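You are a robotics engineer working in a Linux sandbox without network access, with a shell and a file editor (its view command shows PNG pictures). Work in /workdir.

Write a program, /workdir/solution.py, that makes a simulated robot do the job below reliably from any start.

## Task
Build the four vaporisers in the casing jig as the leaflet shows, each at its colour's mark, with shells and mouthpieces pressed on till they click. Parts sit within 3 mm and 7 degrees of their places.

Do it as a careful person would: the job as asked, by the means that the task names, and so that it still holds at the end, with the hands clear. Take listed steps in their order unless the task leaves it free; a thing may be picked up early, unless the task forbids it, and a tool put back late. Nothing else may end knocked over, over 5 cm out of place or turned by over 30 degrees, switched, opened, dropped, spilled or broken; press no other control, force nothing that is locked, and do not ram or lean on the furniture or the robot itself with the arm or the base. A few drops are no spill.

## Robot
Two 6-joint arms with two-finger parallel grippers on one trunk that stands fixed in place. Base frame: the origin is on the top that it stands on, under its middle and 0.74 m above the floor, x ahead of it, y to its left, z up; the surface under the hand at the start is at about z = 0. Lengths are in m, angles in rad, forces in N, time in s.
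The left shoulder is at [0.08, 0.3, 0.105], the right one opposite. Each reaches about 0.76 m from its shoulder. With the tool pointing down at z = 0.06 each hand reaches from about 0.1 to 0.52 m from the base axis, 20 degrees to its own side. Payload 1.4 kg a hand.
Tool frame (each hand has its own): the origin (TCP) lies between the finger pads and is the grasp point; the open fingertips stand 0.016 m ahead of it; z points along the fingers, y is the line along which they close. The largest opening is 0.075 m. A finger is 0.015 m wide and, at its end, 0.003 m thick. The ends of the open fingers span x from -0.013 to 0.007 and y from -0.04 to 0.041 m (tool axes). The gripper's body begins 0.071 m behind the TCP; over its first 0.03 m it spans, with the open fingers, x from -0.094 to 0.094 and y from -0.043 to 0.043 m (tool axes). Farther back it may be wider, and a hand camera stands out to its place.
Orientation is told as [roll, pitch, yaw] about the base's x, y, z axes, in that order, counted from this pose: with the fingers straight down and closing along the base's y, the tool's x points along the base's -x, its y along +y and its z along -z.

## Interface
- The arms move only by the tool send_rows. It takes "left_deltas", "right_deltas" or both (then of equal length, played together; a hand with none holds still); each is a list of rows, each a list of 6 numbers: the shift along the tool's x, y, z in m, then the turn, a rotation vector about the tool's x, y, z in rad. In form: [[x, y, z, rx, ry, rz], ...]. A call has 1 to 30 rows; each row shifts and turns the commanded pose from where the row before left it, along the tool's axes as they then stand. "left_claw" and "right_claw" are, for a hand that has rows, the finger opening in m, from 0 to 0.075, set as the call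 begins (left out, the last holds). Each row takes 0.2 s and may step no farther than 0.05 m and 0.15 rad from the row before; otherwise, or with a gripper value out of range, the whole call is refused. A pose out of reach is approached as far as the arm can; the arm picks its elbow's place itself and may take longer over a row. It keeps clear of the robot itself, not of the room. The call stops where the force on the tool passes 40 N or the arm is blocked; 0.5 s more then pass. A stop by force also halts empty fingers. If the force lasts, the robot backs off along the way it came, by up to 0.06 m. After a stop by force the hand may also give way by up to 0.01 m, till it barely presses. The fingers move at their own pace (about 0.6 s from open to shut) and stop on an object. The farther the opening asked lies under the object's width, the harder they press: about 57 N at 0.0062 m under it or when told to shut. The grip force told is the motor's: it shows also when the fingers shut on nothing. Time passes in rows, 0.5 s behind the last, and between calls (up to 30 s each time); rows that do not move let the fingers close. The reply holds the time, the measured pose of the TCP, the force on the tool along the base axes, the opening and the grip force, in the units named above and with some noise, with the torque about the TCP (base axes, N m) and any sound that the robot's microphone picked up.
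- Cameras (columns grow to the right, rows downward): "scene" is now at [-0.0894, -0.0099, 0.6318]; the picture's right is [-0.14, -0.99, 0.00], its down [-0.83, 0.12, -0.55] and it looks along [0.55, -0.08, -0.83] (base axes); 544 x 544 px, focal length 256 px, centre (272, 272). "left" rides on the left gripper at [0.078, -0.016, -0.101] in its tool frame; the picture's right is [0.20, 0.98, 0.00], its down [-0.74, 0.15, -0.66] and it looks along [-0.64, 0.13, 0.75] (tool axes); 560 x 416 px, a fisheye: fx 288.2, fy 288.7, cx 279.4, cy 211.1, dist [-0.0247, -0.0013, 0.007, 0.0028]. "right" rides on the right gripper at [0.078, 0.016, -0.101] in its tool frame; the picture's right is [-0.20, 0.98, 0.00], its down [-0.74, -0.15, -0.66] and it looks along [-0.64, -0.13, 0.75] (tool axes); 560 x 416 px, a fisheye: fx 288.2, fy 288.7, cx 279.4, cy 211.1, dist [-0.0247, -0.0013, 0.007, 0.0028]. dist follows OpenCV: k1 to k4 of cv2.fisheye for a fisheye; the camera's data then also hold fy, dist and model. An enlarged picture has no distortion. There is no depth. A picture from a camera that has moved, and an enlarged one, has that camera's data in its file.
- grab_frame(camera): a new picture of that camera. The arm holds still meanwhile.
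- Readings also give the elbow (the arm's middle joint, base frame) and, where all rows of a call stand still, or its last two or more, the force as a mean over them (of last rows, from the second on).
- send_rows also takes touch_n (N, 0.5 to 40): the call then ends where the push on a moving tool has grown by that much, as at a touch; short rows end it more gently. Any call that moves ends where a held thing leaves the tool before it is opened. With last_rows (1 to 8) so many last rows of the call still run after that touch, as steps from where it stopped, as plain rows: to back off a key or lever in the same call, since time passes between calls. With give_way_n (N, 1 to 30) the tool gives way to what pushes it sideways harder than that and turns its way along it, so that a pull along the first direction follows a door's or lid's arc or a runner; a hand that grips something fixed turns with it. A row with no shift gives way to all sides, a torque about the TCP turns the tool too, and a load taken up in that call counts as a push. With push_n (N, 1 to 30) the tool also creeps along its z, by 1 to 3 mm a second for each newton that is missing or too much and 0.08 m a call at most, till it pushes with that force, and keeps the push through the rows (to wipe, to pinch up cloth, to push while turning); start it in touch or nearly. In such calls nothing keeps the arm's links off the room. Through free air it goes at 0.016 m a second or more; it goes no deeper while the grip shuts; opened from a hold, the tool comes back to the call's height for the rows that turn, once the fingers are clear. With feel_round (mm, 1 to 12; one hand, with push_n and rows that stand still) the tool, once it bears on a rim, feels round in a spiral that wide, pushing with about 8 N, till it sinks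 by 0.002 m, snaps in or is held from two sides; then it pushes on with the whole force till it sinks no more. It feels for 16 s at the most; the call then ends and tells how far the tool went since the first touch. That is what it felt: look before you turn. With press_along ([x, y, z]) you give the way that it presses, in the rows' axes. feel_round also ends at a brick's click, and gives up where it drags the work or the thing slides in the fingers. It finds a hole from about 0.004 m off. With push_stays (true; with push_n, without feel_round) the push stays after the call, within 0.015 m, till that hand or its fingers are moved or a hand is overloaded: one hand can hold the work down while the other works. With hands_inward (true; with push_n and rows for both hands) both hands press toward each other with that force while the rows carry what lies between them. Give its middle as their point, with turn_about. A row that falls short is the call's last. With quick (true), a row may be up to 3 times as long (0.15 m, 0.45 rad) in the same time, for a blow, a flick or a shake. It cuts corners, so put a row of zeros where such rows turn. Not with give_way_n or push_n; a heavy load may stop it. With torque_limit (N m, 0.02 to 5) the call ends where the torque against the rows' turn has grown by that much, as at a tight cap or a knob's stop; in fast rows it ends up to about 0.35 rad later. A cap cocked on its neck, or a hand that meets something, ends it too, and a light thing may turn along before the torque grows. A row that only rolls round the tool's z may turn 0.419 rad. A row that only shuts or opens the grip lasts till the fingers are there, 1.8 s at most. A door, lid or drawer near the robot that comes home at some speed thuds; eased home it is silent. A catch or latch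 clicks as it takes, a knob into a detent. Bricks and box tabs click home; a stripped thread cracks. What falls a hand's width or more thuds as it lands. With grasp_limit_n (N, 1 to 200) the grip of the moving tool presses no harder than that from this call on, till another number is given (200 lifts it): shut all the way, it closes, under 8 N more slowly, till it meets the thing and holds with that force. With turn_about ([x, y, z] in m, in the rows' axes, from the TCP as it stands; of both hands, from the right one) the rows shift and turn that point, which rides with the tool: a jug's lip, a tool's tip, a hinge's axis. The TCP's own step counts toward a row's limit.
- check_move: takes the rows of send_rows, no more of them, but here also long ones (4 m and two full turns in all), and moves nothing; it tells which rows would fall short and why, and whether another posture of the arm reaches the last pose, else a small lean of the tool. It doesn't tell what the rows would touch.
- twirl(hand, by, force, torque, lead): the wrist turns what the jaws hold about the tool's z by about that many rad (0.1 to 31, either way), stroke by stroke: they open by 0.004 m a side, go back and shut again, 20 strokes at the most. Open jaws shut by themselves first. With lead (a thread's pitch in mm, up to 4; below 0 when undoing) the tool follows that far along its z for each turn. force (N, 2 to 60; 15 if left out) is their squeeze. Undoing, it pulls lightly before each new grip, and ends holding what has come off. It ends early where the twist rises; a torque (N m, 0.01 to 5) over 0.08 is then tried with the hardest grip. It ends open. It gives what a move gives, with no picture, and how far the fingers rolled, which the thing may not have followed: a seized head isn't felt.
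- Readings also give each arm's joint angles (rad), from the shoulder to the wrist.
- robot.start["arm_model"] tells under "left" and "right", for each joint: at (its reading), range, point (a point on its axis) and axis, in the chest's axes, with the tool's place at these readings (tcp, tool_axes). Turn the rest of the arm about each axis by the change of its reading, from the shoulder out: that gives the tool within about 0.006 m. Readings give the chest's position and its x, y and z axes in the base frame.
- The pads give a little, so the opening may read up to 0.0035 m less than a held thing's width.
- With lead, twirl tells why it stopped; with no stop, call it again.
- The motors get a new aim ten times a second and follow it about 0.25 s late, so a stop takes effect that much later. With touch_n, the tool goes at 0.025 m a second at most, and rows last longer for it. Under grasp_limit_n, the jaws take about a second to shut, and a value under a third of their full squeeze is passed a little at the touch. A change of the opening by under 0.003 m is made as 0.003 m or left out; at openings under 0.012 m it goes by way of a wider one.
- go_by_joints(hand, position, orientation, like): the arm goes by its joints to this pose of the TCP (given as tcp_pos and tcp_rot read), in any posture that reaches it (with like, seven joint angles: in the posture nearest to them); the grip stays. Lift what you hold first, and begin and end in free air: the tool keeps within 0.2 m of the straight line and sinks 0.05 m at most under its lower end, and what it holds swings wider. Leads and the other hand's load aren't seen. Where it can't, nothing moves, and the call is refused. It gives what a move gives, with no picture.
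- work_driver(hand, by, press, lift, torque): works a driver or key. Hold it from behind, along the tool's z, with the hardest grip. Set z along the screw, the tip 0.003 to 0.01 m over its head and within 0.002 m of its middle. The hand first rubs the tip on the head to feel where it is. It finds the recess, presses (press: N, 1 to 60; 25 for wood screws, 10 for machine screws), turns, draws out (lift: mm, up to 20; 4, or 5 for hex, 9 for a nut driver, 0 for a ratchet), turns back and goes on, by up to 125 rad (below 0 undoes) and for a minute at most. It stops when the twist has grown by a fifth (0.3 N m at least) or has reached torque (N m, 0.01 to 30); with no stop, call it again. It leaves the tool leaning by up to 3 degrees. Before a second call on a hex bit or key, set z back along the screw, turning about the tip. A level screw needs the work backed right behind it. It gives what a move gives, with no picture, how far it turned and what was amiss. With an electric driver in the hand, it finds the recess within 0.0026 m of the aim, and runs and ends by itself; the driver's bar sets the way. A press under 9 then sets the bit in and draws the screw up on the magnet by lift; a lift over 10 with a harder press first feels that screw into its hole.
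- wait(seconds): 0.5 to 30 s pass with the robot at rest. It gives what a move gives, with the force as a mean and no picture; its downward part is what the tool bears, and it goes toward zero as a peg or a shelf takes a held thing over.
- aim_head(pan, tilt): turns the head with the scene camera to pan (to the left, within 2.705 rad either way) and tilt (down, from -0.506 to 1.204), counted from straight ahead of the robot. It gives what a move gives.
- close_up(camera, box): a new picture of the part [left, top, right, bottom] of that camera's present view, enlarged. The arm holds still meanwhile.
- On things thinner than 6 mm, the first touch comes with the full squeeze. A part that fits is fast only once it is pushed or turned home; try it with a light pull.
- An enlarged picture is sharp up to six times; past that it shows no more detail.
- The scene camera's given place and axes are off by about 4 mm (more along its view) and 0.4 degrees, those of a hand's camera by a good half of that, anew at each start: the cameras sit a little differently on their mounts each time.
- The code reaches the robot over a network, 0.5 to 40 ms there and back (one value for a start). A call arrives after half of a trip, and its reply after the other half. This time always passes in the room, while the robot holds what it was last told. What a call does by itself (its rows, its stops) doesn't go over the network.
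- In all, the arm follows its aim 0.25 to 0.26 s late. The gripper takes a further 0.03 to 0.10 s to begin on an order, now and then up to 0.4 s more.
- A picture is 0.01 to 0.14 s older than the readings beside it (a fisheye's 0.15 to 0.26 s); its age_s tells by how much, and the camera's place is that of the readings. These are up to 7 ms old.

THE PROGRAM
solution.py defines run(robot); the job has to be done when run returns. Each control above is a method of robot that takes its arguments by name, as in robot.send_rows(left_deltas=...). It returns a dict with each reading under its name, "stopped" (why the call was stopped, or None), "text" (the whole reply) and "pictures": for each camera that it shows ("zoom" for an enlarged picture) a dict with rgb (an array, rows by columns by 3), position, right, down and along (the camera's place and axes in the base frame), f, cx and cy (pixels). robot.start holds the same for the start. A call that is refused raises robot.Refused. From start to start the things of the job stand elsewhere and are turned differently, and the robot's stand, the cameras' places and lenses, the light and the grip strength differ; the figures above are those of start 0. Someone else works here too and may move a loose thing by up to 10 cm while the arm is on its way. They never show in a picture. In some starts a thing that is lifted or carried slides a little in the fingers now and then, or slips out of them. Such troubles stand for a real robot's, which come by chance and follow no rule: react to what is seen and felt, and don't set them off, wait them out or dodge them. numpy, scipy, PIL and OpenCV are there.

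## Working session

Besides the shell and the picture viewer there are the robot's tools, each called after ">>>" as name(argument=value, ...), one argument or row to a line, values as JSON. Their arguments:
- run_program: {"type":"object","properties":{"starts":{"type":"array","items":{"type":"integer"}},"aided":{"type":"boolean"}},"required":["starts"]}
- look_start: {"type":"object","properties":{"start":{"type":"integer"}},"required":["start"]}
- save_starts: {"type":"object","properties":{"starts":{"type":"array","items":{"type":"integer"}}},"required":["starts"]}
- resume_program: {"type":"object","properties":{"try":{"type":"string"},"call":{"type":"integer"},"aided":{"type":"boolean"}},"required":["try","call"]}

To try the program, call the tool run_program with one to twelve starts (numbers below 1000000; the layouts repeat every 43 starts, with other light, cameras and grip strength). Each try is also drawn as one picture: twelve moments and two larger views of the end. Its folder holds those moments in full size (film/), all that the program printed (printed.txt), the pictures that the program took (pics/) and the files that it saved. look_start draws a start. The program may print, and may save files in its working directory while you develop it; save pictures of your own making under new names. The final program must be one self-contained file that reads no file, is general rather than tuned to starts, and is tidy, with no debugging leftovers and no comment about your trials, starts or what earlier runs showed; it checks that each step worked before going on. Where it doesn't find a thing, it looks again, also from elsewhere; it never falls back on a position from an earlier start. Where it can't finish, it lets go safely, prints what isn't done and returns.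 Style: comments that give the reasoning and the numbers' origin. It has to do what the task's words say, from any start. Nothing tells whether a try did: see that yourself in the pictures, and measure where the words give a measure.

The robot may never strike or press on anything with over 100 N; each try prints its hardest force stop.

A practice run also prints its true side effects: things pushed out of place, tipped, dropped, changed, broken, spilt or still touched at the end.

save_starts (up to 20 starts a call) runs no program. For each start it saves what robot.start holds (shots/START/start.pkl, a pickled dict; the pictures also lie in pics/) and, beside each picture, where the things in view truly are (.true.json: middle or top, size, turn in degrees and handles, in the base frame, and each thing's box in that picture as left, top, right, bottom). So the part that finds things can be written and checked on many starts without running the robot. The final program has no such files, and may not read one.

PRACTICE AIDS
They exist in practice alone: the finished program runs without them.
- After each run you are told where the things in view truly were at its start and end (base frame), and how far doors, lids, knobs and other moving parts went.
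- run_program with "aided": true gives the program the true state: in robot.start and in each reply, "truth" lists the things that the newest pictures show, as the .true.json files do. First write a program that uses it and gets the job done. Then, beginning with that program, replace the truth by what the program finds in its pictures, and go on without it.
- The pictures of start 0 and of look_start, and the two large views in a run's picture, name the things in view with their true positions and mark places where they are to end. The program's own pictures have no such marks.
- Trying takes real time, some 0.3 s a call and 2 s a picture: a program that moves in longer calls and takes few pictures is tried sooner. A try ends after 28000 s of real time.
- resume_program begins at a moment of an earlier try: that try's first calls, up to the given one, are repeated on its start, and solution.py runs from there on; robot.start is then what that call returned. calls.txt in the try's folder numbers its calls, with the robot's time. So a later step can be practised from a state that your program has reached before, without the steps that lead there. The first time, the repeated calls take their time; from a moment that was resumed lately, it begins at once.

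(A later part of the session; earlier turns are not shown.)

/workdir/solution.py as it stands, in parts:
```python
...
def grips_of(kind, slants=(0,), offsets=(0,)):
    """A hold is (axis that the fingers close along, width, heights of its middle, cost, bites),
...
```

```bash
cd /workdir && cat src/i_hands.py
```

```text
from h_bench import *  # DEV


# ---------------------------------------------------------------------------
# Handling: taking a part, setting it down, and building it in.
# ---------------------------------------------------------------------------
# Where a part that catches on an edge is tried next, in mm along and across the camera's
# view. Along it the pictures tell least.
PECKS = np.array([(0, 0), (0, 0), (1.2, 0), (-1.2, 0), (0, 0.9), (0, -0.9), (2.3, 0), (-2.3, 0),
                  (1.2, 1.2), (-1.2, -1.2), (1.2, -1.2), (-1.2, 1.2)]) * MM


class Hands(Bench):
    # -- Loose parts ------------------------------------------------------------

    def fit_loose(self, arm, part, margin):
        view = arm.look(apply(part.T, part.shape.corners), margin)
        T, others = part.T, self.near(part.middle, part)
        if not part.kind.symmetric:
            marks = [facing(view, part, arm.find(view, part.shape, way, part.doubt, others, trust=np.inf),
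                            others + arm.screens()) for way in (T, T @ HALF_TURN)]
            dev.say("   facing %.2f %.2f" % tuple(marks))  # DEV
            T = T @ HALF_TURN if marks[1] > marks[0] + 0.03 else T
        fit = arm.find(view, part.shape, T, part.doubt, others, trust=0.75)
        if part.kind is SHELL and band_wrong(view, part, fit.world, others + arm.screens()):
            T = fit.world @ shift(z=LENGTH * MM) @ pose(rx(np.pi))
            fit = arm.find(view, part.shape, T, part.doubt, others, trust=np.inf)
        dev.fit(view, fit, part.name)  # DEV
        dev.say("   sharp %.2f surprise %.1f" % (fit.sharpness, fit.surprise), dev.six(gap(T, fit.world)))  # DEV
        return fit

    def sight(self, arm, part, margin=16 * MM, least=0.45):
        """Finds where this arm will meet a loose part. One that lies as was thought mostly has a support
        of 0.75 or more; otherwise it is sought all round that place, in any pose. If nothing better
        turns up, the `least` will do: white on white, half of an outline is not to be seen."""
        believed = Thing(part.name, part.shape, part.T)
        fit = self.fit_loose(arm, part, margin)
        if fit.support < 0.75:
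            view = arm.look(apply(part.T, part.shape.corners), 70 * MM)
            for askew in (False, True):
                part.lose(believed.middle)
                self.search(view, self.robot_screens() + arm.screens(), norm(believed.middle - view.C[:3, 3]), [part], askew)
                dev.scene(view, [part], self.parts)  # DEV
                if part.T is not None:
                    fit = max(fit, self.fit_loose(arm, part, margin), key=lambda f: f.sharpness)
                if fit.support > 0.75:
                    break
        if fit.support < least:
            self.distrust(part, believed)
            raise Trouble(f"the {part.name} is not where it was seen")
        part.T, part.doubt = fit.world, fit.doubt + spread(1, 0.5)

    # -- The part in the hand ---------------------------------------------------

    def feel_load(self, arm, view, others):
        """Measures how the held part sits in the fingers; True if it is seen there.

        It can slide down between them, and swing a little about the line that they close along. But
        it seldom does, while glossy sides and a white ground often make a wrong pose fit fairly well:
        so the pose that it had is given up only for one that fits clearly better.
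        """
        M, back = inv(arm.mount), inv(view.C)
        others = [(t.shape, back @ t.T) for t in others] + [(arm.screens()[0].shape, M)]
        pinch, R = TIP / 2 * UP, turn6(M[:3, :3])
        down = np.r_[-arm.tool[2, :3] * [1, 0, 1], 0, 0, 0]

        def fit_from(start, T, shifts, turns, slide, slack):
            lever = np.eye(6)
            lever[:3, 3:] = -skew(T[:3, 3] - pinch)
            prior = lever @ spread(shifts, turns) @ lever.T + np.outer(down, down) * slide ** 2
            return Fit(view, arm.load, M @ T, R @ prior @ R.T, others, slack, M @ start)

        def swung(degrees):
            return shift(*pinch) @ pose(ry(degrees * DEG)) @ shift(*-pinch) @ arm.in_hand

        # Each fit is tied to the grip, since errors along the line of sight would add up from fit to fit.
        tries = ((1 * MM,) if arm.seen_well else (1 * MM, 2 * MM, 5 * MM))
        fit = max((fit_from(arm.in_hand, arm.gripped, [1, 0.5, 1], [1, 2, 1], MM, slack) for slack in tries),
                  key=lambda f: f.evidence)
        if fit.support < 0.8:
            starts = [nudge(arm.in_hand, down * by * MM) for by in (0, 2, 4, 8)] + [swung(a) for a in (-7, 7)]
            moved = max((fit_from(T, arm.in_hand, [1.5, 0.5, 1.5], [1, 5, 1], 5 * MM, slack)
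                         for T in starts for slack in (2 * MM, 6 * MM)[:1 + (T is starts[0])]), key=lambda f: f.evidence)
            dev.say("   still %.2f %.2f %.0f moved %.2f %.2f %.0f" % (fit.support, fit.sharpness, fit.evidence, moved.support, moved.sharpness, moved.evidence), dev.six(gap(fit.T, moved.T)))  # DEV
            if moved.support > 0.6 and moved.evidence > fit.evidence + 0.15 * max(fit.count, 100):
                fit, arm.gripped, arm.seen_well = moved, arm.mount @ moved.T, 0.0
        dev.say("   in hand", dev.six(gap(arm.gripped, arm.mount @ fit.T)), "step", dev.six(gap(arm.in_hand, arm.mount @ fit.T)), "sharp %.2f" % fit.sharpness)  # DEV
        view.load_fit = fit  # DEV
        seen = fit.support > (0.35 if arm.seen_well else 0.5)
        if seen and fit.sharpness > arm.seen_well - 0.12:
            arm.in_hand, arm.seen_well = arm.mount @ fit.T, max(arm.seen_well, fit.sharpness)
        return seen

    def check_load(self, arm):
        view = arm.look(apply(arm.carried, arm.load.corners), 14 * MM)
        seen = self.feel_load(arm, view, self.near(arm.tool[:3, 3]))
        dev.fit(view, view.load_fit, "held")  # DEV
        return seen

    @staticmethod
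    def shifted(move, times=1):
        """Whether the part has moved in the fingers by more than the move's clearances allow for."""
        return not move.begun and not within(move.G, inv(move.arm.in_hand), TIP * UP, times * 4 * MM, times * 6)

    def take(self, move):
        """Grips and lifts a part; leaves it alone if it turns out to lie otherwise than was planned for."""
        arm, part, planned = move.arm, move.part, move.part.T
        tool = planned @ move.G
        try:
            if move.cornered:  # the robot's guard reckons with the opening as it is
                arm.stay(opening=move.opening)
            self.go(arm, tool @ shift(z=-BACK), tool, lifted(tool, LIFT, move.cornered), opening=move.opening)
        except Barred:
            return
        self.sight(arm, part)
        if not within(planned, part.T, part.shape.centre, 7 * MM, 9):
            return
        tool = part.T @ move.G
        blocked = (arm.line(tool @ shift(z=-0.8 * BACK), tool @ shift(z=-2 * MM), step=8 * MM) or arm.leans
                   or arm.settle(tool, 0.7 * MM))
        if not blocked:
            pinched = inv(arm.tool) @ part.T @ shift(z=move.height)
            dev.say("   closing", dev.six(gap(inv(move.G), inv(arm.tool) @ part.T)), arm.force)  # DEV
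            arm.stay(opening=0.0, grasp_limit_n=part.kind.squeeze)
        width = arm.read("gripper_width")
        dev.say("   width %.1f of %.1f" % (width / MM, move.width / MM), arm.read("grasp_force"), arm.force)  # DEV
        slant = wrap(np.arctan2(move.G[1, 1], move.G[0, 1]), np.pi)
        turned = 5 * DEG < abs(slant) < 85 * DEG and width < 0.75 * move.width
        if blocked or not move.width / (3 if turned else 2) < width < move.width + 3 * MM:
            arm.stay(opening=move.opening)
            arm.line(arm.tool @ shift(z=-BACK), step=8 * MM, rest=1)
            part.doubt = part.doubt + spread([2, 2, 0], [0, 0, 2])
            raise Trouble(f"the fingers did not get hold of the {part.name}")
        # The jaws have centred the part and squared it up between them.
        meant = inv(move.G) @ shift(z=move.height)
        arm.gripped = nudge(meant, gap(meant, pinched) * [1, 0, 1, 0, 1, 0]) @ shift(z=-move.height)
        if turned:  # gripped at a slant, it has swung round till its flat sides lie on the pads
            arm.gripped, move.width = arm.gripped @ pose(rz(slant - np.sign(slant) * np.pi / 2)), width + MM
        arm.held, arm.in_hand, arm.seen_well = part, arm.gripped, 0.0
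        if not move.begun:
            arm.line(lifted(arm.tool, LIFT, move.cornered), step=8 * MM, rest=1)
            if not self.check_load(arm):
                raise Trouble(f"the {part.name} does not sit in the fingers as it should")

    @staticmethod
    def let_go(move):
        arm = move.arm
        move.part.T, arm.held = arm.carried, None
        arm.stay(opening=move.release)
        if arm.read("gripper_width") < move.release - 2 * MM:  # a finger bears on something and would drag it along
            arm.stay(opening=move.width + 2 * MM)
        arm.line(arm.tool @ shift(z=-BACK), step=8 * MM, rest=1)

    def set_down(self, move):
        """Lowers the held part till it touches, lets it go, and sees how it has come to rest."""
        arm, part = move.arm, move.part
        tool = move.target @ inv(arm.in_hand)
        self.go(arm, shift(z=LIFT) @ tool, tool)
        height = 3 * MM if self.check_load(arm) else LIFT
        if self.shifted(move):
            return
        dev.checkpoint("over place " + part.name, self)  # DEV
        over = shift(z=height) @ move.target @ inv(arm.in_hand)
        if not (arm.line(over, step=8 * MM) or arm.leans or arm.settle(over, 1.5 * MM)):
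            arm.sink(arm.tool, np.arange(2 * MM, height + 12 * MM, 1.5 * MM), 2.5)
        arm.ease()
        self.let_go(move)
        part.T, part.doubt, part.clicked = move.rest, spread([2.5, 2.5, 0.7], [1, 1, 4]), False
        part.carries += 1
        self.sight(arm, part, 25 * MM, 0.35)

    def abandon(self, arm):
        """The last resort: lowers the held part onto whatever is under it, and opens the hand."""
        part = arm.held
        low = min(apply(arm.carried, arm.load.corners)[:, 2].min(), arm.tool[2, 3])
        arm.line(shift(z=-low - 5 * MM) @ arm.tool, step=5 * MM, touch_n=8)
        arm.held = None
        part.lose(arm.carried[:3, 3])
        arm.stay(opening=arm.read("gripper_width") + 12 * MM)
        arm.line(shift(z=LIFT) @ arm.tool @ shift(z=-BACK), step=8 * MM, rest=1)

    # -- Parts in the jig -------------------------------------------------------

    def view_nest(self, arm, nest, points):
        """A picture with the jig in it, which tells where the camera truly is. Returns it with the
        move from true poses to the poses that this arm has to go to for them."""
        view = arm.look(np.vstack([points, nest.T[:3, 3]]), 42 * MM)
        fit = arm.find(view, JIG, self.jig.T, np.zeros((6, 6)), self.things(self.jig))
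        view.jig_fit = fit  # DEV
        dev.say("   jig", dev.six(gap(self.jig.T, fit.world)), "sd", dev.six(np.sqrt(np.diag(fit.doubt))))  # DEV
        local = fit.world @ inv(self.jig.T) if fit.support > 0.5 else np.eye(4)
        view.C = inv(local) @ view.C
        view.screens = [Thing(t.name, t.shape, inv(local) @ t.T) for t in arm.screens()]
        return view, local

    def measure(self, view, nest, part, T, doubt, slack=4 * MM):
        """Fits a part that stands in a nest; doubt is in its own axes."""
        inside = nest.parts[2] if part.kind is SEAL else None
        others = [Thing(t.name, open_shell(t.paint), t.T) if t is inside else t for t in self.near(T[:3, 3], part)]
        R = turn6(T[:3, :3])
        fit = locate(view, part.shape, T, R @ doubt @ R.T + spread(0.25, 0.15), others + view.screens, slack)
        if part.kind is CORE:
            fit.mark = facing(view, part, fit, others + view.screens)
        return fit

    def seated(self, view, nest, part):
        """Whether a part sits in its place in the nest; if so, notes just how."""
        kind, seat = part.kind, nest.seats(part.kind)[0]
        doubt = spread([0.8, 0.6, 0.8], [0.6, 0.6, 1.5]) if kind is CORE else spread(1, [0.7, 0.7, 2.5])
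        fit = self.measure(view, nest, part, seat, doubt)
        dev.fit(view, [view.jig_fit, fit], "built")  # DEV
        dev.say("   built", dev.own(seat, fit.world), "mark %.2f" % fit.mark, dev.truth(part.name))  # DEV
        # Much of a core's outline is white on white.
        if fit.support < (0.42 if kind is CORE else 0.55) or not within(seat, fit.world, part.shape.centre, 3.5 * MM, 6):
            return False
        if shows_through(view, part.shape, fit, self.jig, self.near(seat[:3, 3], part) + view.screens) > 0.55:
            return False
        if kind is CORE and fit.mark < max(self.measure(view, nest, part, seat @ HALF_TURN, doubt).mark - 0.1, -0.5):
            return False
        part.T = shift(z=seat[2, 3] - fit.world[2, 3]) @ fit.world
        part.doubt = spread([0.5, 0.5, 0.8], [0.3, 0.3, 0.8])
        return True

    def refit(self, view, nest, base, move):
        """The pose of a built part that the held one is about to go onto."""
        if move.part.kind is SHELL and base.kind is CAP and move.arm.carried[2, 3] < 45 * MM:
            return base.T  # close under the shell too little of the cap is seen
        fit = self.measure(view, nest, base, base.T, base.doubt)
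        view.fits.append(fit)  # DEV
        dev.say("   base", dev.six(gap(base.T, fit.world)))  # DEV
        if fit.count > 80 and fit.support < 0.3 and not move.begun:
            dev.fit(view, view.fits, "aim")  # DEV
            raise Trouble(f"the {base.name} is no longer in its place")
        if base.kind is CAP and fit.support > 0.7:  # it has 1.5 mm of play in the nest, and may have been pushed
            base.T = shift(z=base.T[2, 3] - fit.world[2, 3]) @ fit.world
        return fit.world if fit.support > 0.55 else base.T

    def aim(self, move, nest, lips):
        """Looks at the held part and at what it goes onto. For each of the lips, returns the pose
        that this arm has to bring it down towards for it to pass."""
        arm, kind = move.arm, move.part.kind
        view, local = self.view_nest(arm, nest, apply(arm.carried, arm.load.corners))
        if not self.feel_load(arm, view, self.near(nest.T[:3, 3])):
            raise Trouble(f"the {move.part.name} does not sit in the fingers as it should")
        view.fits = [view.jig_fit, view.load_fit]  # DEV
        goals = {}
        for lip in lips:
            edge = nest.T @ shift(z=lip)
            # A shell goes over the core, which may lean, and only then onto the cap.
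            base = next((part for part in nest.parts[2::-1] if kind is not SHELL or lip > 0.02 or part.kind is CAP), None)
            if base:
                edge = self.refit(view, nest, base, move) @ shift(z=kind.level + lip - base.kind.level)
            goals[lip] = local @ shift(z=edge[2, 3] - lip - nest.T[2, 3]) @ nest.under(edge, move.target)
        dev.fit(view, view.fits, "aim")  # DEV
        return goals

    @staticmethod
    def fingers_down(move, lip):
        """The height of the held part at which the opened fingers come level with the lip."""
        fingers = placed(inv(move.arm.in_hand), hand_balls(move.release, 1))
        return lip - (fingers[:, 2] - fingers[:, 3]).min()

    def depths(self, move, lip):
        """The steps down from 2 mm over a lip: short ones past it, then on till the part must have met
        its seat. Fingers that open inside the shell wedge in it, so with a seal they stay over its rim."""
        kind, end = move.part.kind, -4.5 * MM
        if lip != kind.lips[-1]:
            end = lip - 11 * MM
        elif kind is SEAL:
            end = max(self.fingers_down(move, lip) + MM, -MM)
        steps, total = np.r_[3, 4.5, 6, 8:30:2] * MM, lip + 2 * MM - end
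        return [*steps[steps < total - 0.7 * MM], total]

    @staticmethod
    def press(arm, point):
        """Presses harder and harder till it clicks; True if it has. Such fits take up to 30 N."""
        for _ in range(14):
            if "snap" in arm.sounds or arm.force[2] > 34 or arm.bear(point, 4):
                break
            dev.say("      press", dev.six(gap(pose(arm.carried[:3, :3], point), arm.carried)), arm.force.round(1), arm.sounds)  # DEV
        return "snap" in arm.sounds

    def pass_lip(self, move, nest, goals, lips):
        """Brings the held part down past the first of its lips; past the last, on till it is home."""
        arm, kind = move.arm, move.part.kind
        lip, last = lips[0], len(lips) == 1
        for tried, peck in enumerate(PECKS):
            height = gap(goals[lip], arm.carried)[2]
            if tried == 0 and height < lip - 2 * MM:  # it was gripped where it already stood
                met = not last or arm.sink(arm.tool, np.arange(2 * MM, max(height, 0) + 5 * MM, 2 * MM))
            else:
                if height < lip - 2 * MM:
                    arm.line(shift(z=lip - height) @ arm.tool, step=4 * MM)
                guard = dict(touch_n=12) if height > lip + 30 * MM else {}
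                if arm.line(shift(z=lip + 4 * MM) @ goals[lip] @ inv(arm.in_hand), step=5 * MM, rest=1, **guard):
                    break
                if tried < 2 or tried % 2 == 0:
                    goals.update(self.aim(move, nest, lips))
                    if self.shifted(move, 2):
                        break
                along = unit((goals[lip] - arm.camera())[:3, 3] * [1, 1, 0])
                offset = peck[0] * along + peck[1] * np.cross(UP, along) + (lip + 2 * MM) * UP
                over = shift(*offset) @ goals[lip] @ inv(arm.in_hand)
                if arm.line(over) or arm.settle(over):
                    break
                dev.say("   peck", tried, dev.own(goals[lip], arm.carried), arm.force)  # DEV
                met = arm.sink(over, self.depths(move, lip), 3.5 if last else 6)
            height = gap(goals[lip], arm.carried)[2]
            dev.say("   lowered", met, "lip %.1f" % (lip / MM), dev.own(goals[lip], arm.carried), arm.force)  # DEV
            # Heights are seen to about 2 mm, so a stop that is less far past the lip may be on it. A shell
            # slides freely over the core, but also drags it over if it stays on: at first any stop is a catch.
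            past = lip - (4 if tried > 3 else 9) * MM
            if last:
                past = min(lip - 2.3 * MM, (2.6 if kind.clicks and tried < 4 and not move.begun else 5) * MM)
            if kind is CAP and tried:  # the fingers may have stopped it, on the nest's rim
                past = max(past, self.fingers_down(move, lip) + MM)
            if not met or height < past:
                if not last and met:
                    arm.ease()
                if not (last and kind.clicks) or self.press(arm, goals[lip][:3, 3]):
                    return
                break  # it has slid in the fingers by now, or it is wedged
            arm.ease()
        raise Trouble(f"the {move.part.name} does not go home")

    def build_in(self, move, nest):
        """Puts the held part in its place, lets it go and checks it."""
        arm, part, kind = move.arm, move.part, move.part.kind
        if not move.begun:
            self.go(arm, shift(z=kind.rise + HOVER) @ move.target @ inv(arm.in_hand))
        dev.checkpoint("hover " + part.name, self)  # DEV
        try:
            goals = self.aim(move, nest, kind.lips)
            if self.shifted(move):
                return
            arm.sounds = []
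            for k in range(len(kind.lips)):
                self.pass_lip(move, nest, goals, kind.lips[k:])
        except Trouble:
            nest.doubtful = True
            if arm.held:
                arm.ease()
                height = gap(move.target, arm.carried)[2]
                # Pulled off again, it might take the others along; let go, it finds its own way straight.
                if kind.clicks and not move.begun and height < 0.8 * kind.lips[0] - 2 * MM:
                    self.let_go(move)
                    part.lose()
                else:
                    arm.line(shift(z=kind.rise + HOVER - height) @ arm.tool, step=6 * MM, rest=1)
            raise
        part.clicked = kind.clicks
        arm.ease()
        dev.versus(arm, "in")  # DEV
        self.let_go(move)
        view, _ = self.view_nest(arm, nest, apply(move.target, part.shape.corners))
        if not self.seated(view, nest, part):
            nest.doubtful = True
            part.lose()
            raise Trouble(f"the {part.name} is not seen in its place")
        nest.parts.append(part)
        dev.checkpoint("built " + part.name, self)  # DEV

    def inspect(self, nest):
        """Finds out with a hand's camera what truly stands in a nest. A part is taken to have left
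        its place only if two views say so."""
        kind = nest.kind or MOUTHPIECE
        corners = apply(nest.seats(kind)[0], next(iter(kind.shapes.values())).corners)
        points = np.vstack([corners[::len(corners) // 30], apply(self.jig.T, JIG.points[::40])])
        others = [t for t in self.things(self.jig) if t not in nest.parts]
        for last in (False, True):
            arm = self.go_and_see(corners.mean(0), (0.17, 0.22), points, self.rng.random(len(points)), others)
            if arm is None:
                raise Trouble("no hand can look at the jig")
            view, _ = self.view_nest(arm, nest, corners)
            part = next((p for p in self.missing() if nest.takes(p)), None)
            if part and self.on_its_way(view, nest, part):
                break
            if not nest.parts or self.seated(view, nest, nest.parts[-1]):
                if part is None or last:
                    break
            elif last:
                nest.parts.pop().lose()
                while nest.parts and not self.seated(view, nest, nest.parts[-1]):
                    nest.parts.pop().lose()
        nest.doubtful = False

    def on_its_way(self, view, nest, part):
        """Seeks a missing part in its seat and on the way down to it; True if it is there."""
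        kind = part.kind
        if self.seated(view, nest, part):
            if part.clicked or not kind.clicks:
                nest.parts.append(part)
            return True
        heights = np.arange(3 * MM, kind.lips[0] + 4 * MM, (3 + 3 * (kind is SHELL)) * MM)
        ways = [pose(rx(a * DEG)) @ turn for a in ((0,) if kind is SHELL else (0, 15, -15))
                for turn in [np.eye(4), HALF_TURN][:2 - kind.symmetric]]
        fits = [self.measure(view, nest, part, nest.seats(kind)[0] @ shift(z=height) @ way, spread(2.5, 6), 5 * MM)
                for height in heights for way in ways]
        fit = max(fits, key=lambda f: f.sharpness + f.mark)
        dev.fit(view, fit, "on its way")  # DEV
        dev.say("   at", dev.own(nest.seats(kind)[0], fit.world))  # DEV
        if fit.support > 0.7:
            part.T, part.doubt, part.clicked = fit.world, spread(1.5, 2), False
        return fit.support > 0.7
```

```bash
cd /workdir && export OMP_NUM_THREADS=1 OPENBLAS_NUM_THREADS=1 && python3 - <<'E'
import solution as s
for k in (s.CAP,s.CORE,s.SHELL,s.SEAL,s.MOUTHPIECE):
    print(k.name,len(s.grips_of(k).G), len(s.grips_of(k,s.SLANTS,(0,)).G))
E
cat src/d_view.py | sed -n 1,183p
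```

```text
end cap 316 948
core 1440 4320
shell 1680 5752
top seal 468 2124
mouthpiece 742 2364
from b_shape import *  # DEV


# ---------------------------------------------------------------------------
# Pictures, and the fit of a shape's pose to the edges in one.
# ---------------------------------------------------------------------------
BENCH_RGB = np.array([0.66, 1.0, 0.85])  # the green mat, in the light that makes white white


def white_balance(rgb, otherwise=np.full(3, 1 / 120)):
    """Gains that bring the mat in this picture to BENCH_RGB; each camera has its own cast."""
    x = rgb.reshape(-1, 3).astype(float)
    r, g, b = x.T
    mat = (g > 1.2 * r) & (g > 1.02 * b) & (b > 1.05 * r) & (g > 40)
    return BENCH_RGB / np.median(x[mat], 0) if mat.mean() > 0.03 else otherwise


def paints_of(colour):
    """How much each balanced colour looks like each paint, from 0 to 1.

    Ratios of the channels hardly change in shade. As (log R/G, log B/G) the mat lies at
    (-0.4, -0.15), red at (1.1, -0.1), yellow at (0.2, -1.3), blue at (-0.55, 0.6), purple
    at (0.45, 0.85) and greys at 0; the ramps lie about halfway between.
    """
    logs = np.log(np.maximum(colour, 0) + np.float32(0.04))
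    a, b = logs[..., 0] - logs[..., 1], logs[..., 2] - logs[..., 1]
    light = logs.max(-1)
    red = ramp(a - np.abs(b), 0.15, 0.45)
    yellow = ramp(-b - np.maximum(a, 0), 0.3, 0.6)
    blue = np.minimum(ramp(b - 0.3 * a, 0.22, 0.5), ramp(-a, 0.0, 0.2))
    purple = np.minimum(np.minimum(ramp(b, 0.18, 0.42), ramp(a, -0.1, 0.1)), ramp(b - 0.5 * a, 0, 0.2))
    rest = np.maximum(1 - red - yellow - blue - purple, 0)
    bench = rest * ramp(-a, 0.16, 0.32) * ramp(light, -1.3, -0.95)
    grey = rest - bench
    return np.stack([bench, red, yellow, blue, purple, grey * ramp(light, -0.75, -0.4),
                     grey * ramp(-light, 0.1, 0.45), grey, light], -1)


def camera_pose(picture):
    u, _, v = np.linalg.svd(np.array([picture[k] for k in ("right", "down", "along")], float).T)
    return pose(u @ v, picture["position"])


class View:
    """A picture with its camera. `C` is the best guess of the camera's true pose."""

    def __init__(self, picture, gains, C=None):
        self.image = picture["rgb"].astype(np.float32) * gains.astype(np.float32)
        self.size = np.array(self.image.shape[1::-1])
        self.f = np.array([picture["f"], picture.get("fy", picture["f"])])
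        self.centre = np.array([picture["cx"], picture["cy"]]) - 0.5  # pixels count from their corner
        self.dist = picture.get("dist")
        self.C = camera_pose(picture) if C is None else C
        self.maps = {}
        self.screens = []  # what of the robot's hand is in the way
        self.made_of = picture, gains  # DEV

    def project(self, P):
        """Pixels of points given in the camera's frame."""
        P = np.asarray(P)
        if self.dist is None:
            return P[..., :2] / np.maximum(P[..., 2:], 1e-3) * self.f + self.centre
        r = np.linalg.norm(P[..., :2], axis=-1, keepdims=True) + 1e-12
        t = np.arctan2(r, P[..., 2:])
        t = t * np.polyval([*self.dist[::-1], 1], np.minimum(t, 1.2) ** 2)
        return P[..., :2] * t / r * self.f + self.centre

    def pixels(self, P):
        return self.project(apply(inv(self.C), P))

    def rays(self, uv):
        xy = (np.asarray(uv, float) - self.centre) / self.f
        if self.dist is not None:
            r = np.linalg.norm(xy, axis=-1, keepdims=True) + 1e-12
            t = r
            for _ in range(3):
                t = r / np.polyval([*self.dist[::-1], 1], np.minimum(t, 1.2) ** 2)
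            xy = xy * np.tan(np.minimum(t, 1.5)) / r
        return unit(np.concatenate([xy, np.ones_like(xy[..., :1])], -1))

    def on_plane(self, uv, z):
        d = self.rays(uv) @ self.C[:3, :3].T
        return self.C[:3, 3] + d * (z - self.C[2, 3]) / d[..., 2:]

    def inside(self, uv, margin=0):
        return ((uv >= margin) & (uv <= self.size - 1 - margin)).all(-1)

    def sample(self, uv):
        return cv2.remap(self.image, uv.astype(np.float32), None, cv2.INTER_LINEAR,
                         borderMode=cv2.BORDER_REPLICATE)

    def paint_map(self, step):
        """Paints of the picture shrunk `step` times."""
        if step not in self.maps:
            small = cv2.resize(self.image, None, fx=1 / step, fy=1 / step, interpolation=cv2.INTER_AREA)
            small = small if step > 1 else cv2.GaussianBlur(small, (0, 0), 0.7)
            self.maps[step] = np.empty(small.shape[:2] + (LIGHT + 1,), np.float32)
            for top in range(0, len(small), 64):  # in strips, to spare memory
                self.maps[step][top:top + 64] = paints_of(small[top:top + 64])
        return self.maps[step]


class Outline:
    """The edge points of a shape at pose T (camera frame) that the picture should show.

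    Two rays, just either side of each point, tell which paints meet there, and whether
    one of the `others` (shape, pose) hides it. `key` is the paint whose map should step
    down along the normal where `sign` is 1, up where it is -1. With `plain`, any change of
    colour counts too, though less, and edges that no paint tells (`sign` 0) are taken in.
    """

    def __init__(self, view, shape, T, others=(), most=260, plain=False):
        eye = inv(T)[:3, 3]
        sight = unit(eye - shape.points)
        f1, f2 = (shape.n1 * sight).sum(1), (shape.n2 * sight).sum(1)
        chosen = np.flatnonzero(shape.exact & ((f1 * f2 < 0) | ((f1 > 0) & (f2 > 0) & shape.crease)))
        P = apply(T, shape.points[chosen])
        chosen = chosen[view.inside(view.project(P), 4) & (P[:, 2] > 0.02)]
        if len(chosen) > 2 * most:
            chosen = chosen[np.linspace(0, len(chosen) - 1, 2 * most).astype(int)]
        P = apply(T, shape.points[chosen])
        uv, depth = view.project(P), np.linalg.norm(P, axis=1)
        run = unit(view.project(P + 1e-4 * shape.tangents[chosen] @ T[:3, :3].T) - uv)
        normal = run[:, ::-1] * (1, -1)
        aside = np.maximum(1.5, 0.35 * MM * view.f[0] / depth)[:, None] * normal
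        rays = view.rays(np.vstack([uv - aside, uv + aside]))
        own, piece = shape.hit(T, rays)
        paint = np.where(np.isinf(own), BENCH, shape.paints[piece])
        met, depths = own.copy(), np.tile(depth, 2)
        for other, pose_ in others:
            centre = apply(pose_, other.centre)
            near = np.flatnonzero(np.linalg.norm(np.cross(rays, centre), axis=1) < other.radius)
            if len(near):
                t, piece = other.hit(pose_, rays[near])
                closer = t < met[near]
                met[near[closer]], paint[near[closer]] = t[closer], other.paints[piece[closer]]
        in_front = (met < depths - 4 * MM).reshape(2, -1)
        hidden = in_front.all(0) | (in_front & (met < own).reshape(2, -1)).any(0)
        mine = np.isfinite(own).reshape(2, -1)
        before, after = paint.reshape(2, -1)
        # The more telling paint is the key: a colour before the mat; black is told by lightness.
        rank = np.array([2, 3, 3, 3, 3, 1, 0, 0])
        first = rank[before] + 0.5 * mine[0] >= rank[after] + 0.5 * mine[1]
        key, sign = np.where(first, before, after), np.where(first, 1, -1)
        grey = rank[key] < 3
        key[grey & ((before == BLACK) | (after == BLACK))] = LIGHT
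        sign[(before == after) | (grey & ((before == MIXED) | (after == MIXED)))] = 0
        keep = np.flatnonzero(~hidden & mine.any(0) & ((sign != 0) | plain))
        self.points, self.uv, self.normal = shape.points[chosen[keep]], uv[keep], normal[keep]
        self.key, self.sign = key[keep], sign[keep]
        self.view, self.plain = view, plain

    def __len__(self):
        return len(self.points)

    def move(self, T):
        self.uv = self.view.project(apply(T, self.points))

    def search(self, reach):
        """Offset (px) along each normal to the best edge within reach, and its strength."""
        w = 2 if reach < 5 else int(2 + reach / 5)
        s = np.arange(-reach - w - 1, reach + w + 2)
        line = self.uv[:, None] + s[None, :, None] * self.normal[:, None]
        side = self.normal[:, None, ::-1] * (1, -1)
        colour = sum(self.view.sample(line + k * side) for k in (-1, 0, 1)) / 3
        n = np.arange(len(self))
        levels = np.dstack([paints_of(colour)[n, :, self.key], np.log(np.maximum(colour, 0) + 0.15)])
        total = np.cumsum(np.pad(levels, ((0, 0), (1, 0), (0, 0))), 1)
        at = np.arange(w + 1, len(s) - w - 1)
        steps = (total[:, at] - total[:, at - w] - total[:, at + w + 1] + total[:, at + 1]) / w
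        step = np.tanh(1.2 * steps[..., 0] * (self.sign * np.where(self.key == LIGHT, 1.6, 1))[:, None])
        if self.plain:
            step = np.maximum(step, 0) + 0.5 * np.tanh(4 * np.abs(steps[..., 1:]).max(2))
        step *= self.view.inside(line[:, at], 1)
        best = (step * np.exp(-0.5 * (s[at] / (reach + 1.0)) ** 2)).argmax(1)
        strength, i = step[n, best], at[best]
        # The paint maps are not linear in a blurred edge; its true place is where the
        # colour itself changes fastest.
        window = colour[n[:, None], i[:, None] + np.arange(-3, 4)]
        change = np.diff(window, axis=1) @ unit(window[:, -1] - window[:, 0])[..., None]
        weight = np.maximum(change[..., 0] - 0.4 * change.max(1), 0) + 1e-9
        return s[i] + weight @ np.arange(-2.5, 3) / weight.sum(1), strength
```

```bash
cd /workdir && cat src/h_bench.py && cat dev/stub.py dev/cfg.py
```

```text
from g_plan import *  # DEV


# ---------------------------------------------------------------------------
# The bench: what stands where, as the cameras last saw it.
# ---------------------------------------------------------------------------
NARROW = 14 * MM  # fingers this close hide little from their camera
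HIGH = 95 * MM  # over a core that was not seen, even one that stands on the jig


class Nest:
    """A place in the jig, and the parts built in it so far."""

    def __init__(self, jig, k, colour):
        self.T, self.colour, self.parts = jig.T @ shift((k - 1.5) * PITCH * MM, 0, PLATE * MM), colour, []
        self.doubtful, self.troubles = False, 0

    @property
    def kind(self):
        """What goes in next; None when it is complete."""
        return STEPS[len(self.parts)] if len(self.parts) < len(STEPS) else None

    def takes(self, part):
        return part.kind is self.kind and part.paint in (self.colour, WHITE)

    def seats(self, kind):
        """The ways round that a part may sit, over the cap as that lies."""
        T = self.under(self.parts[0].T if self.parts else self.T, self.T) @ shift(z=kind.level)
        return [T, T @ HALF_TURN][:1 + kind.symmetric]

    def under(self, T, like):
        """The upright pose on the plate under pose T, the same way round as pose `like`."""
        M = inv(self.T) @ T
        yaw = wrap(np.arctan2(M[1, 0], M[0, 0]), np.pi) + np.pi * (like[:3, 0] @ self.T[:3, 0] < 0)
        return self.T @ pose(rz(yaw), (*M[:2, 3], 0))

    def begun(self, part):
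        """The seat of a part that is already on its way there, and needs only a push."""
        for seat in self.seats(part.kind) if part.kind.clicks else ():
            height = np.clip(part.T[2, 3] - seat[2, 3], 0, part.kind.lips[0] - 2 * MM)
            if within(shift(z=height) @ seat, part.T, (0, 0, 0), 4 * MM, 7):
                return seat
        return None


class Bench:
    def __init__(self, robot):
        self.robot, self.rng = robot, np.random.default_rng(0)
        self.arms = [Arm(robot, hand) for hand in ("left", "right")]
        self.parts, self.nests = new_parts(), []
        self.jig, self.leaflet, self.furniture = None, None, []
        self.base = [Thing("pole", POLE_FOOT, shift(5 * MM))] + [
            Thing("plate", ARM_PLATE, shift(*arm.read_foot[:2, 3])) for arm in self.arms]
        self.out = None  # the arm that is not parked
        self.misread = []  # what the scene camera took for a part, and a hand's camera did not

    def things(self, without=None):
        """All that stands on the bench."""
        held = [arm.held for arm in self.arms]
        return [t for t in self.base + self.furniture + self.parts
                if t.T is not None and t is not without and t not in held]

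    def near(self, point, without=None):
        return [t for t in self.things(without) if t.name != "wall" and norm(t.middle - point) < t.shape.radius + 0.12]

    def loose(self):
        """The parts that are not built in, and whose places are known."""
        built = [part for nest in self.nests for part in nest.parts]
        return [part for part in self.parts if part.T is not None and part not in built]

    def missing(self):
        return [part for part in self.parts if part.T is None]

    def distrust(self, part, reading):
        """From now on, only a hand's camera is believed about a part at that place."""
        self.misread.append(Thing(part.name, part.shape, reading.T))
        part.lose(reading.middle)

    def space(self, arm, floor=0.0):
        return Space(arm, self.arms[arm is self.arms[0]], self.things(), floor)

    # -- Getting about ----------------------------------------------------------

    def travel(self, arm, Q, opening=None, floor=0.0, then=()):
        """Takes an arm to a posture through free air, after parking the other. It sets out only if
        the robot would go on from there to the postures `then`, too."""
        if self.out not in (None, arm):
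            self.park()
        self.out = arm
        load = (arm.load, arm.in_hand) if arm.held else None
        width = arm.read("gripper_width") if opening is None else max(opening, arm.opening)
        space = self.space(arm, floor)
        try:
            for _ in range(6):
                path = space.route(arm.posture, Q, width, load, self.rng)
                if not arm.refuses(path, then):
                    break
                if arm.from_barred(np.array([Q, *then])).min() < 5 * MM:
                    raise Barred(f"the {arm.hand} arm would meet the robot itself")
        except Trouble:
            if space.room(arm.posture, width, load) < 5 * MM:  # hemmed in: straight up is the way out
                arm.line(shift(z=40 * MM) @ arm.tool @ shift(z=-15 * MM), step=8 * MM, rest=1)
            raise
        if load:  # DEV
            dev.say("   carry", len(path), "rows, top %.0f" % (link_frames(arm.foot, path)[-1][:, 2, 3].max() / MM))  # DEV
        arm.follow(path, opening)

    def go(self, arm, *stops, opening=None):
        """Travels to the first of the poses that the tool has to reach."""
        Q = joints_for(arm.foot, np.array(stops))
        if np.isnan(Q).any():
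            raise Trouble(f"the {arm.hand} arm is too short")
        self.travel(arm, Q[0], opening, then=Q[1:])

    def park(self):
        if self.out:
            self.travel(self.out, PARKED)
            self.out = None

    def unfold(self):
        """From the start, both hands go straight up and back; nothing has been seen yet."""
        for arm in self.arms:
            if self.jig is None and norm((arm.posture - PARKED) * REACH) > 0.05:
                arm.learn_mount()
                Q = np.linspace(arm.posture, PARKED, 40)
                arm.follow(self.space(arm).timed(Q, np.full(len(Q), FAR)), 40 * MM)

    # -- The scene camera -------------------------------------------------------

    def overview(self, pan=0.0, tilt=1.05):
        """One sharp picture of the bench, put together from enlarged tiles; None without a jig in it."""
        self.robot.aim_head(pan=pan, tilt=tilt)
        frame = self.robot.grab_frame(camera="scene")["pictures"]["scene"]
        gains = white_balance(frame["rgb"][200:350, 200:350])
        coarse = View(frame, gains)
        jig = self.jig.T if self.jig else find_jig(coarse)
        if jig is None:
            return None
        corners = [(x, jig[1, 3] + y, 0) for x in (-0.05, 0.62) for y in (-0.5, 0.42)]
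        uv = np.clip(coarse.pixels(np.array(corners)), 0, coarse.size - 1)
        low, high = uv.min(0) - (0, 12), uv.max(0)
        f = 1000  # gives about 1.3 px per mm at the bench
        zoom, tile = f / frame["f"], coarse.size[0] * frame["f"] / f
        centre = (np.array([frame["cx"], frame["cy"]]) - low) * zoom
        size = tuple(int(n) for n in (high - low) * zoom)
        image, tiles = np.zeros((size[1], size[0], 3), np.uint8), [frame]
        counts = np.ceil((high - low) / (0.98 * tile)).astype(int)
        for u, v in itertools.product(*(np.linspace(a, max(a, b - tile), n) for a, b, n in zip(low, high, counts))):
            u, v = np.clip((u, v), 0, coarse.size - tile)
            box = [float(x) for x in (u, v, u + tile, v + tile)]
            tiles.append(self.robot.close_up(camera="scene", box=box)["pictures"]["zoom"])
        for picture in tiles:
            k = f / picture["f"]
            M = np.c_[k * np.eye(2), centre - 0.5 - k * (np.array([picture["cx"], picture["cy"]]) - 0.5)]
            cv2.warpAffine(picture["rgb"], M, size, image, cv2.INTER_LINEAR, cv2.BORDER_TRANSPARENT)
        view = View(dict(frame, rgb=image, f=f, cx=centre[0], cy=centre[1]), gains)
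        # The jig lies level on the bench, which tells how the camera truly sits.
        prior = spread([6, 6, 12], 0.4, view.C[:3, :3]) + spread(0, [0, 0, 3])
        fit = locate(view, JIG, jig, prior, [part for part in self.parts if part.T is not None], 8 * MM)
        dev.say("jig support", fit.support)  # DEV
        if fit.support < 0.4:
            return None
        if self.jig is None:
            P, ray = fit.world[:3, 3], fit.world[:3, 3] - view.C[:3, 3]
            self.jig = Thing("jig", JIG, pose(rz(np.arctan2(fit.world[1, 0], fit.world[0, 0])), P - ray * P[2] / ray[2]))
            self.nests = [Nest(self.jig, k, colour) for k, colour in enumerate(COLOURS)]
        view.C = self.jig.T @ inv(fit.T)
        return view

    def furnish(self, view):
        """Rack, leaflet and the next station's lid are sought about where the station's plan has them,
        counted from the jig. The walls and the rest of the next station, with its own leaflet, are just kept clear of."""
        self.furniture = [self.jig]
        for name, shape, (x, y), play in (("rack", RACK, (0, 0.114), 15), ("leaflet", LEAFLET, (0, 0.222), 15),
                                          ("lid", LID, (-0.42, 0.045), 8)):
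            prior = spread([play, play, 0.5], [0.1, 0.1, 3])
            fit = max((locate(view, shape, self.jig.T @ shift(x + aside * play * MM, y), prior, slack=2 * play * MM)
                       for aside in (0, -4, 4)), key=lambda f: f.evidence)
            dev.say(name, fit.support, dev.six(gap(self.jig.T @ shift(x, y), fit.world)))  # DEV
            self.furniture.append(Thing(name, shape, fit.world))
        self.leaflet = self.furniture[2]
        self.furniture.append(Thing("wall", LEAFLET, self.jig.T @ shift(-0.635, 0.222)))
        for size, place in (((100, 1400), (0.572, 0)), ((2000, 100), (0, 0.462)), ((420, 420), (-0.7, 0.18))):
            height = 900 if 100 in size else 150
            self.furniture.append(Thing("wall", Shape([block(MIXED, 0, height, *size)], spacing=1), self.jig.T @ shift(*place)))

    def zone(self, P, margin=0.0):
        """Whether a part of this job can be at P: between lid and wall, and not behind the leaflet."""
        x, y, _ = apply(inv(self.jig.T), P)
        along, behind, _ = apply(inv(self.leaflet.T), P)
        return (-0.37 + margin < x < 0.52 - margin and y < 0.4 - margin and P[0] > -0.08 + margin
                and (behind < 3 * MM - margin or abs(along) > LEAFLET.high[0] + margin))

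    def robot_screens(self):
        """The robot as it hides the bench from a camera."""
        screens = [self.base[0]]
        for arm in self.arms:
            screens.append(Thing("foot", ARM_FOOT, shift(*arm.read_foot[:2, 3])))
            screens.append(Thing("upper arm", UPPER_ARM, link_frames(arm.foot, arm.posture)[1]))
        return screens

    def gone(self, view, screens, part):
        """Whether a view shows that a part is not where it was thought."""
        others = self.near(part.middle, part) + screens
        corners = apply(part.T, part.shape.corners)
        if in_sight(view, view.C, corners[corners[:, 2] > part.middle[2]], others).mean() < 0.7:
            return False
        fit = locate(view, part.shape, part.T, spread(2.5, 2), others, 6 * MM, fine=False)
        if fit.support < 0.6:  # DEV
            dev.say("   doubt", part.name, "%.2f" % fit.support, fit.count, dev.six(gap(part.T, fit.world)))  # DEV
        return fit.support < 0.45 or not within(part.T, fit.world, part.shape.centre, 7 * MM, 12)

    def search(self, view, screens, distance, parts, askew=False):
        """Seeks missing parts in a view. Returns the places of the paint that is still unexplained."""
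        search = Search(view, self.furniture[:3] + self.base[1:], screens, self.zone, distance, askew)
        for part in search.run(parts, [part for part in self.parts if part.T is not None]):
            part.clicked = False
            dev.say("found", part.name, (part.middle * 1e3).round(), "tilt", round(np.arccos(part.T[2, 2]) / DEG), "askew" * askew)  # DEV
        gain = search.gains()
        paints = {paint for part in parts if part.T is None for paint in (part.paint, BLUE)[:1 + (part.kind is CORE)]}
        return [P for paint in paints for _, _, P in search.patches(gain, paint)]

    def survey(self):
        """Checks the whole bench with the scene camera. Returns the view and what hides things in it."""
        self.park()
        views = (self.overview(*aim) for aim in ((0, 1.05), (-0.3, 0.95), (0.3, 0.95)))
        view = next((view for view in views if view is not None), None)
        if view is None:
            raise Trouble("the jig is not to be seen")
        self.furnish(view)
        screens = self.robot_screens()
        for part in [part for part in self.loose() if self.gone(view, screens, part)]:
            part.lose()
        for nest in self.nests:  # while the top part is in its place, so are those under it
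            top = [part for part in nest.parts if part.kind is not SEAL][-1:]
            nest.doubtful |= any(self.gone(view, screens, part) for part in top)
        return view, screens

    # -- The hand cameras -------------------------------------------------------

    def calibrate(self, arm):
        """Shows the arm the jig from the postures that teach it most."""
        space = self.space(arm, HIGH)
        choices = np.vstack([space.vantages(self.jig.T[:3, 3], (0.22, far), self.rng)[:40] for far in (0.29, 0.4)])
        good, mounted = 0, 0

        def worth(Q):
            read = arm.as_read(Q)
            slopes = arm.slopes(lambda errors: inv(arm.camera(errors, read)) @ self.jig.T)
            far = norm(arm.camera(None, read)[:3, 3] - self.jig.T[:3, 3]) / 0.25
            return (np.linalg.slogdet(slopes @ arm.doubt @ slopes.T + arm.REST * far ** 2)[1] - 12 * np.log(far)
                    - 2 * norm((Q - arm.posture) * REACH))

        for _ in range(min(10, len(choices))):
            best = np.argmax([worth(Q) for Q in choices])
            self.travel(arm, choices[best], NARROW if mounted else 40 * MM, HIGH)
            choices = np.delete(choices, best, 0)
            if mounted < 2:
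                mounted += arm.learn_mount()
            view = arm.look(apply(self.jig.T, JIG.corners) if good else None, 20 * MM)
            before = arm.camera()  # DEV
            fit = arm.find(view, JIG, self.jig.T, np.zeros((6, 6)), self.things(self.jig), trust=0.55)
            dev.fit(view, fit, "calibrate")  # DEV
            dev.say("   surprise %.1f" % fit.surprise, dev.six(gap(before, arm.camera())), "left", dev.six(gap(self.jig.T, fit.world)))  # DEV
            good += fit.support > 0.55 and fit.surprise < 5
            if good == 5:
                break
        dev.say(arm.hand, dev.six(arm.errors[:6]), arm.errors[6:16] / DEG, dev.six(arm.errors[16:]))  # DEV
        if good < 3:
            raise Trouble(f"the {arm.hand} hand's camera does not find the jig")
        arm.calibrated = True

    def shows(self, lens, C, points, things, margin=4):
        """At which points of the bench a camera would notice a missing part. A core's white pad,
        45 mm higher, is hard to make out against the leaflet."""
        seen = in_sight(lens, C, points, things, margin)
        if any(part.kind is CORE for part in self.missing()):
            seen &= np.isinf(LEAFLET.hit(inv(C) @ self.leaflet.T, unit(apply(inv(C), points + 45 * MM * UP)))[0])
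        return seen

    def go_and_see(self, point, distances, points, weights, things, floor=0.0):
        """Takes a hand's camera to where it sees most of the weighted points past the things.
        Returns that arm, or None if neither has a view of the point."""
        options = []
        for arm in self.arms:
            for Q in self.space(arm, floor).vantages(point, distances, self.rng)[:16]:
                tool = link_frames(arm.foot, Q)[-1]
                seen = self.shows(arm.lens, tool @ arm.mount, points, things + [Thing("fingers", fingers_shape(NARROW), tool)])
                options.append((weights[seen].sum() * (1 if arm is self.out else 0.9), arm, Q))
        if not options:
            return None
        _, arm, Q = max(options, key=lambda option: option[0])
        self.travel(arm, Q, NARROW, floor)
        return arm

    def scout(self, view, screens, hints, looks):
        """Seeks the missing parts with the hands' cameras: where there are hints of them, such as
        unexplained paint, where they were last seen, and where the scene camera's view could not see."""
        cells = np.array([(x, y, 10 * MM) for x in np.arange(-0.06, 0.62, 0.02) for y in np.arange(-0.85, 0.85, 0.02)
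                          if self.zone((x, y, 0)) and np.hypot(x - 0.06, abs(y) - 0.3) < 0.7])
        cells[room_among(self.furniture[:2], np.c_[cells, np.zeros(len(cells))]) < 20 * MM, 2] = 25 * MM
        free = room_among(self.things() + screens, np.c_[cells, np.zeros(len(cells))]) > 0
        blur = np.exp(-0.5 * (cdist(cells, cells) / 0.04) ** 2)

        def around(P, radius):
            return 0.0 if P is None else np.exp(-0.5 * (np.linalg.norm((cells - P)[:, :2], axis=1) / radius) ** 2)

        # Things are seldom put down level with the arms' feet or behind them.
        hidden = np.where(self.shows(view, view.C, cells, self.things() + screens), 0.05, 1.0)
        hidden *= 0.15 + ramp(cells[:, 0], -0.02, 0.08)
        for _ in range(looks):
            missing = self.missing()
            if not missing:
                return
            hinted = sum(8 * around(P, 0.02) for P in hints)
            weights = free * sum(part.unseen * (hidden * (1 + 5 * around(part.last_seen, 0.12))
                                                + 3 * around(part.last_seen, 0.04) + hinted) for part in missing)
            point = cells[(blur @ weights).argmax()]
            close, fade = around(point, 0.11) > 0.6, 1 - 0.6 * around(point, 0.04)
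            for part in missing:
                part.unseen = part.unseen * fade
            arm = self.go_and_see(point, (0.21, 0.3), cells[close], weights[close],
                                  self.things() + self.robot_screens()[1::2], HIGH)
            if arm is None:
                continue
            view, screens = arm.look(cells[close], 15 * MM), self.robot_screens() + arm.screens()
            for part in self.loose():
                if norm(part.middle - point) < 0.11 and self.gone(view, screens, part):
                    part.lose()
            for askew in (False, True):
                patches = self.search(view, screens, norm(point - view.C[:3, 3]), self.missing(), askew)
            hints = hints + [P for P in patches if all(norm(P - Q) > 0.03 for Q in hints)]
            seen = close & self.shows(view, view.C, cells, self.things() + screens, 30)
            for part in missing:
                part.unseen = part.unseen * np.where(seen, 0.15, 1)
            dev.scene(view, self.parts, screens)  # DEV
import sys; sys.path[:0]=['/workdir/src','/workdir/dev']
import traceback, devlog as dev, j_job
def force_drops(chances):
    """practice: let go of parts in mid-carry, to exercise the recovery"""
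    import numpy as np
    rng=np.random.default_rng(dev.start_number()); follow=j_job.Arm.follow; left=dict(chances)
    def dropping(arm,path,opening=None):
        if arm.held and len(path)>6 and left.get(arm.held.kind.name,0)>0 and rng.random()<0.5:
            left[arm.held.kind.name]-=1; k=int(rng.integers(2,len(path)-2)); follow(arm,path[:k])
            part,arm.held=arm.held,None; arm.send([arm.aim,arm.aim],arm.read('gripper_width')+0.012)
            part.lose(j_job.apply(arm.tool@arm.in_hand,part.shape.centre)); dev.say('FORCED DROP',part.last_seen)
            raise j_job.Trouble(f'the {part.name} was dropped on purpose')
        follow(arm,path,opening)
    j_job.Arm.follow=dropping
def run(robot):
    robot=dev.begin(robot)
    try:
        if dev.start_number() in dev.CFG.get('DROPS',{}): force_drops(dev.CFG['DROPS'][dev.start_number()])
        if dev.CFG.get('RESUME'): __import__(dev.CFG['EXPERIMENT']).run(*dev.resume())
        elif dev.CFG.get('EXPERIMENT'): __import__(dev.CFG['EXPERIMENT']).run(robot)
        else: j_job.run(robot)
    except dev.OverTime: dev.say('OVER TIME'); print('over time')
    except Exception: dev.say(traceback.format_exc()); print(traceback.format_exc()[-600:])
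LIMIT=9000
DROPS={}
```

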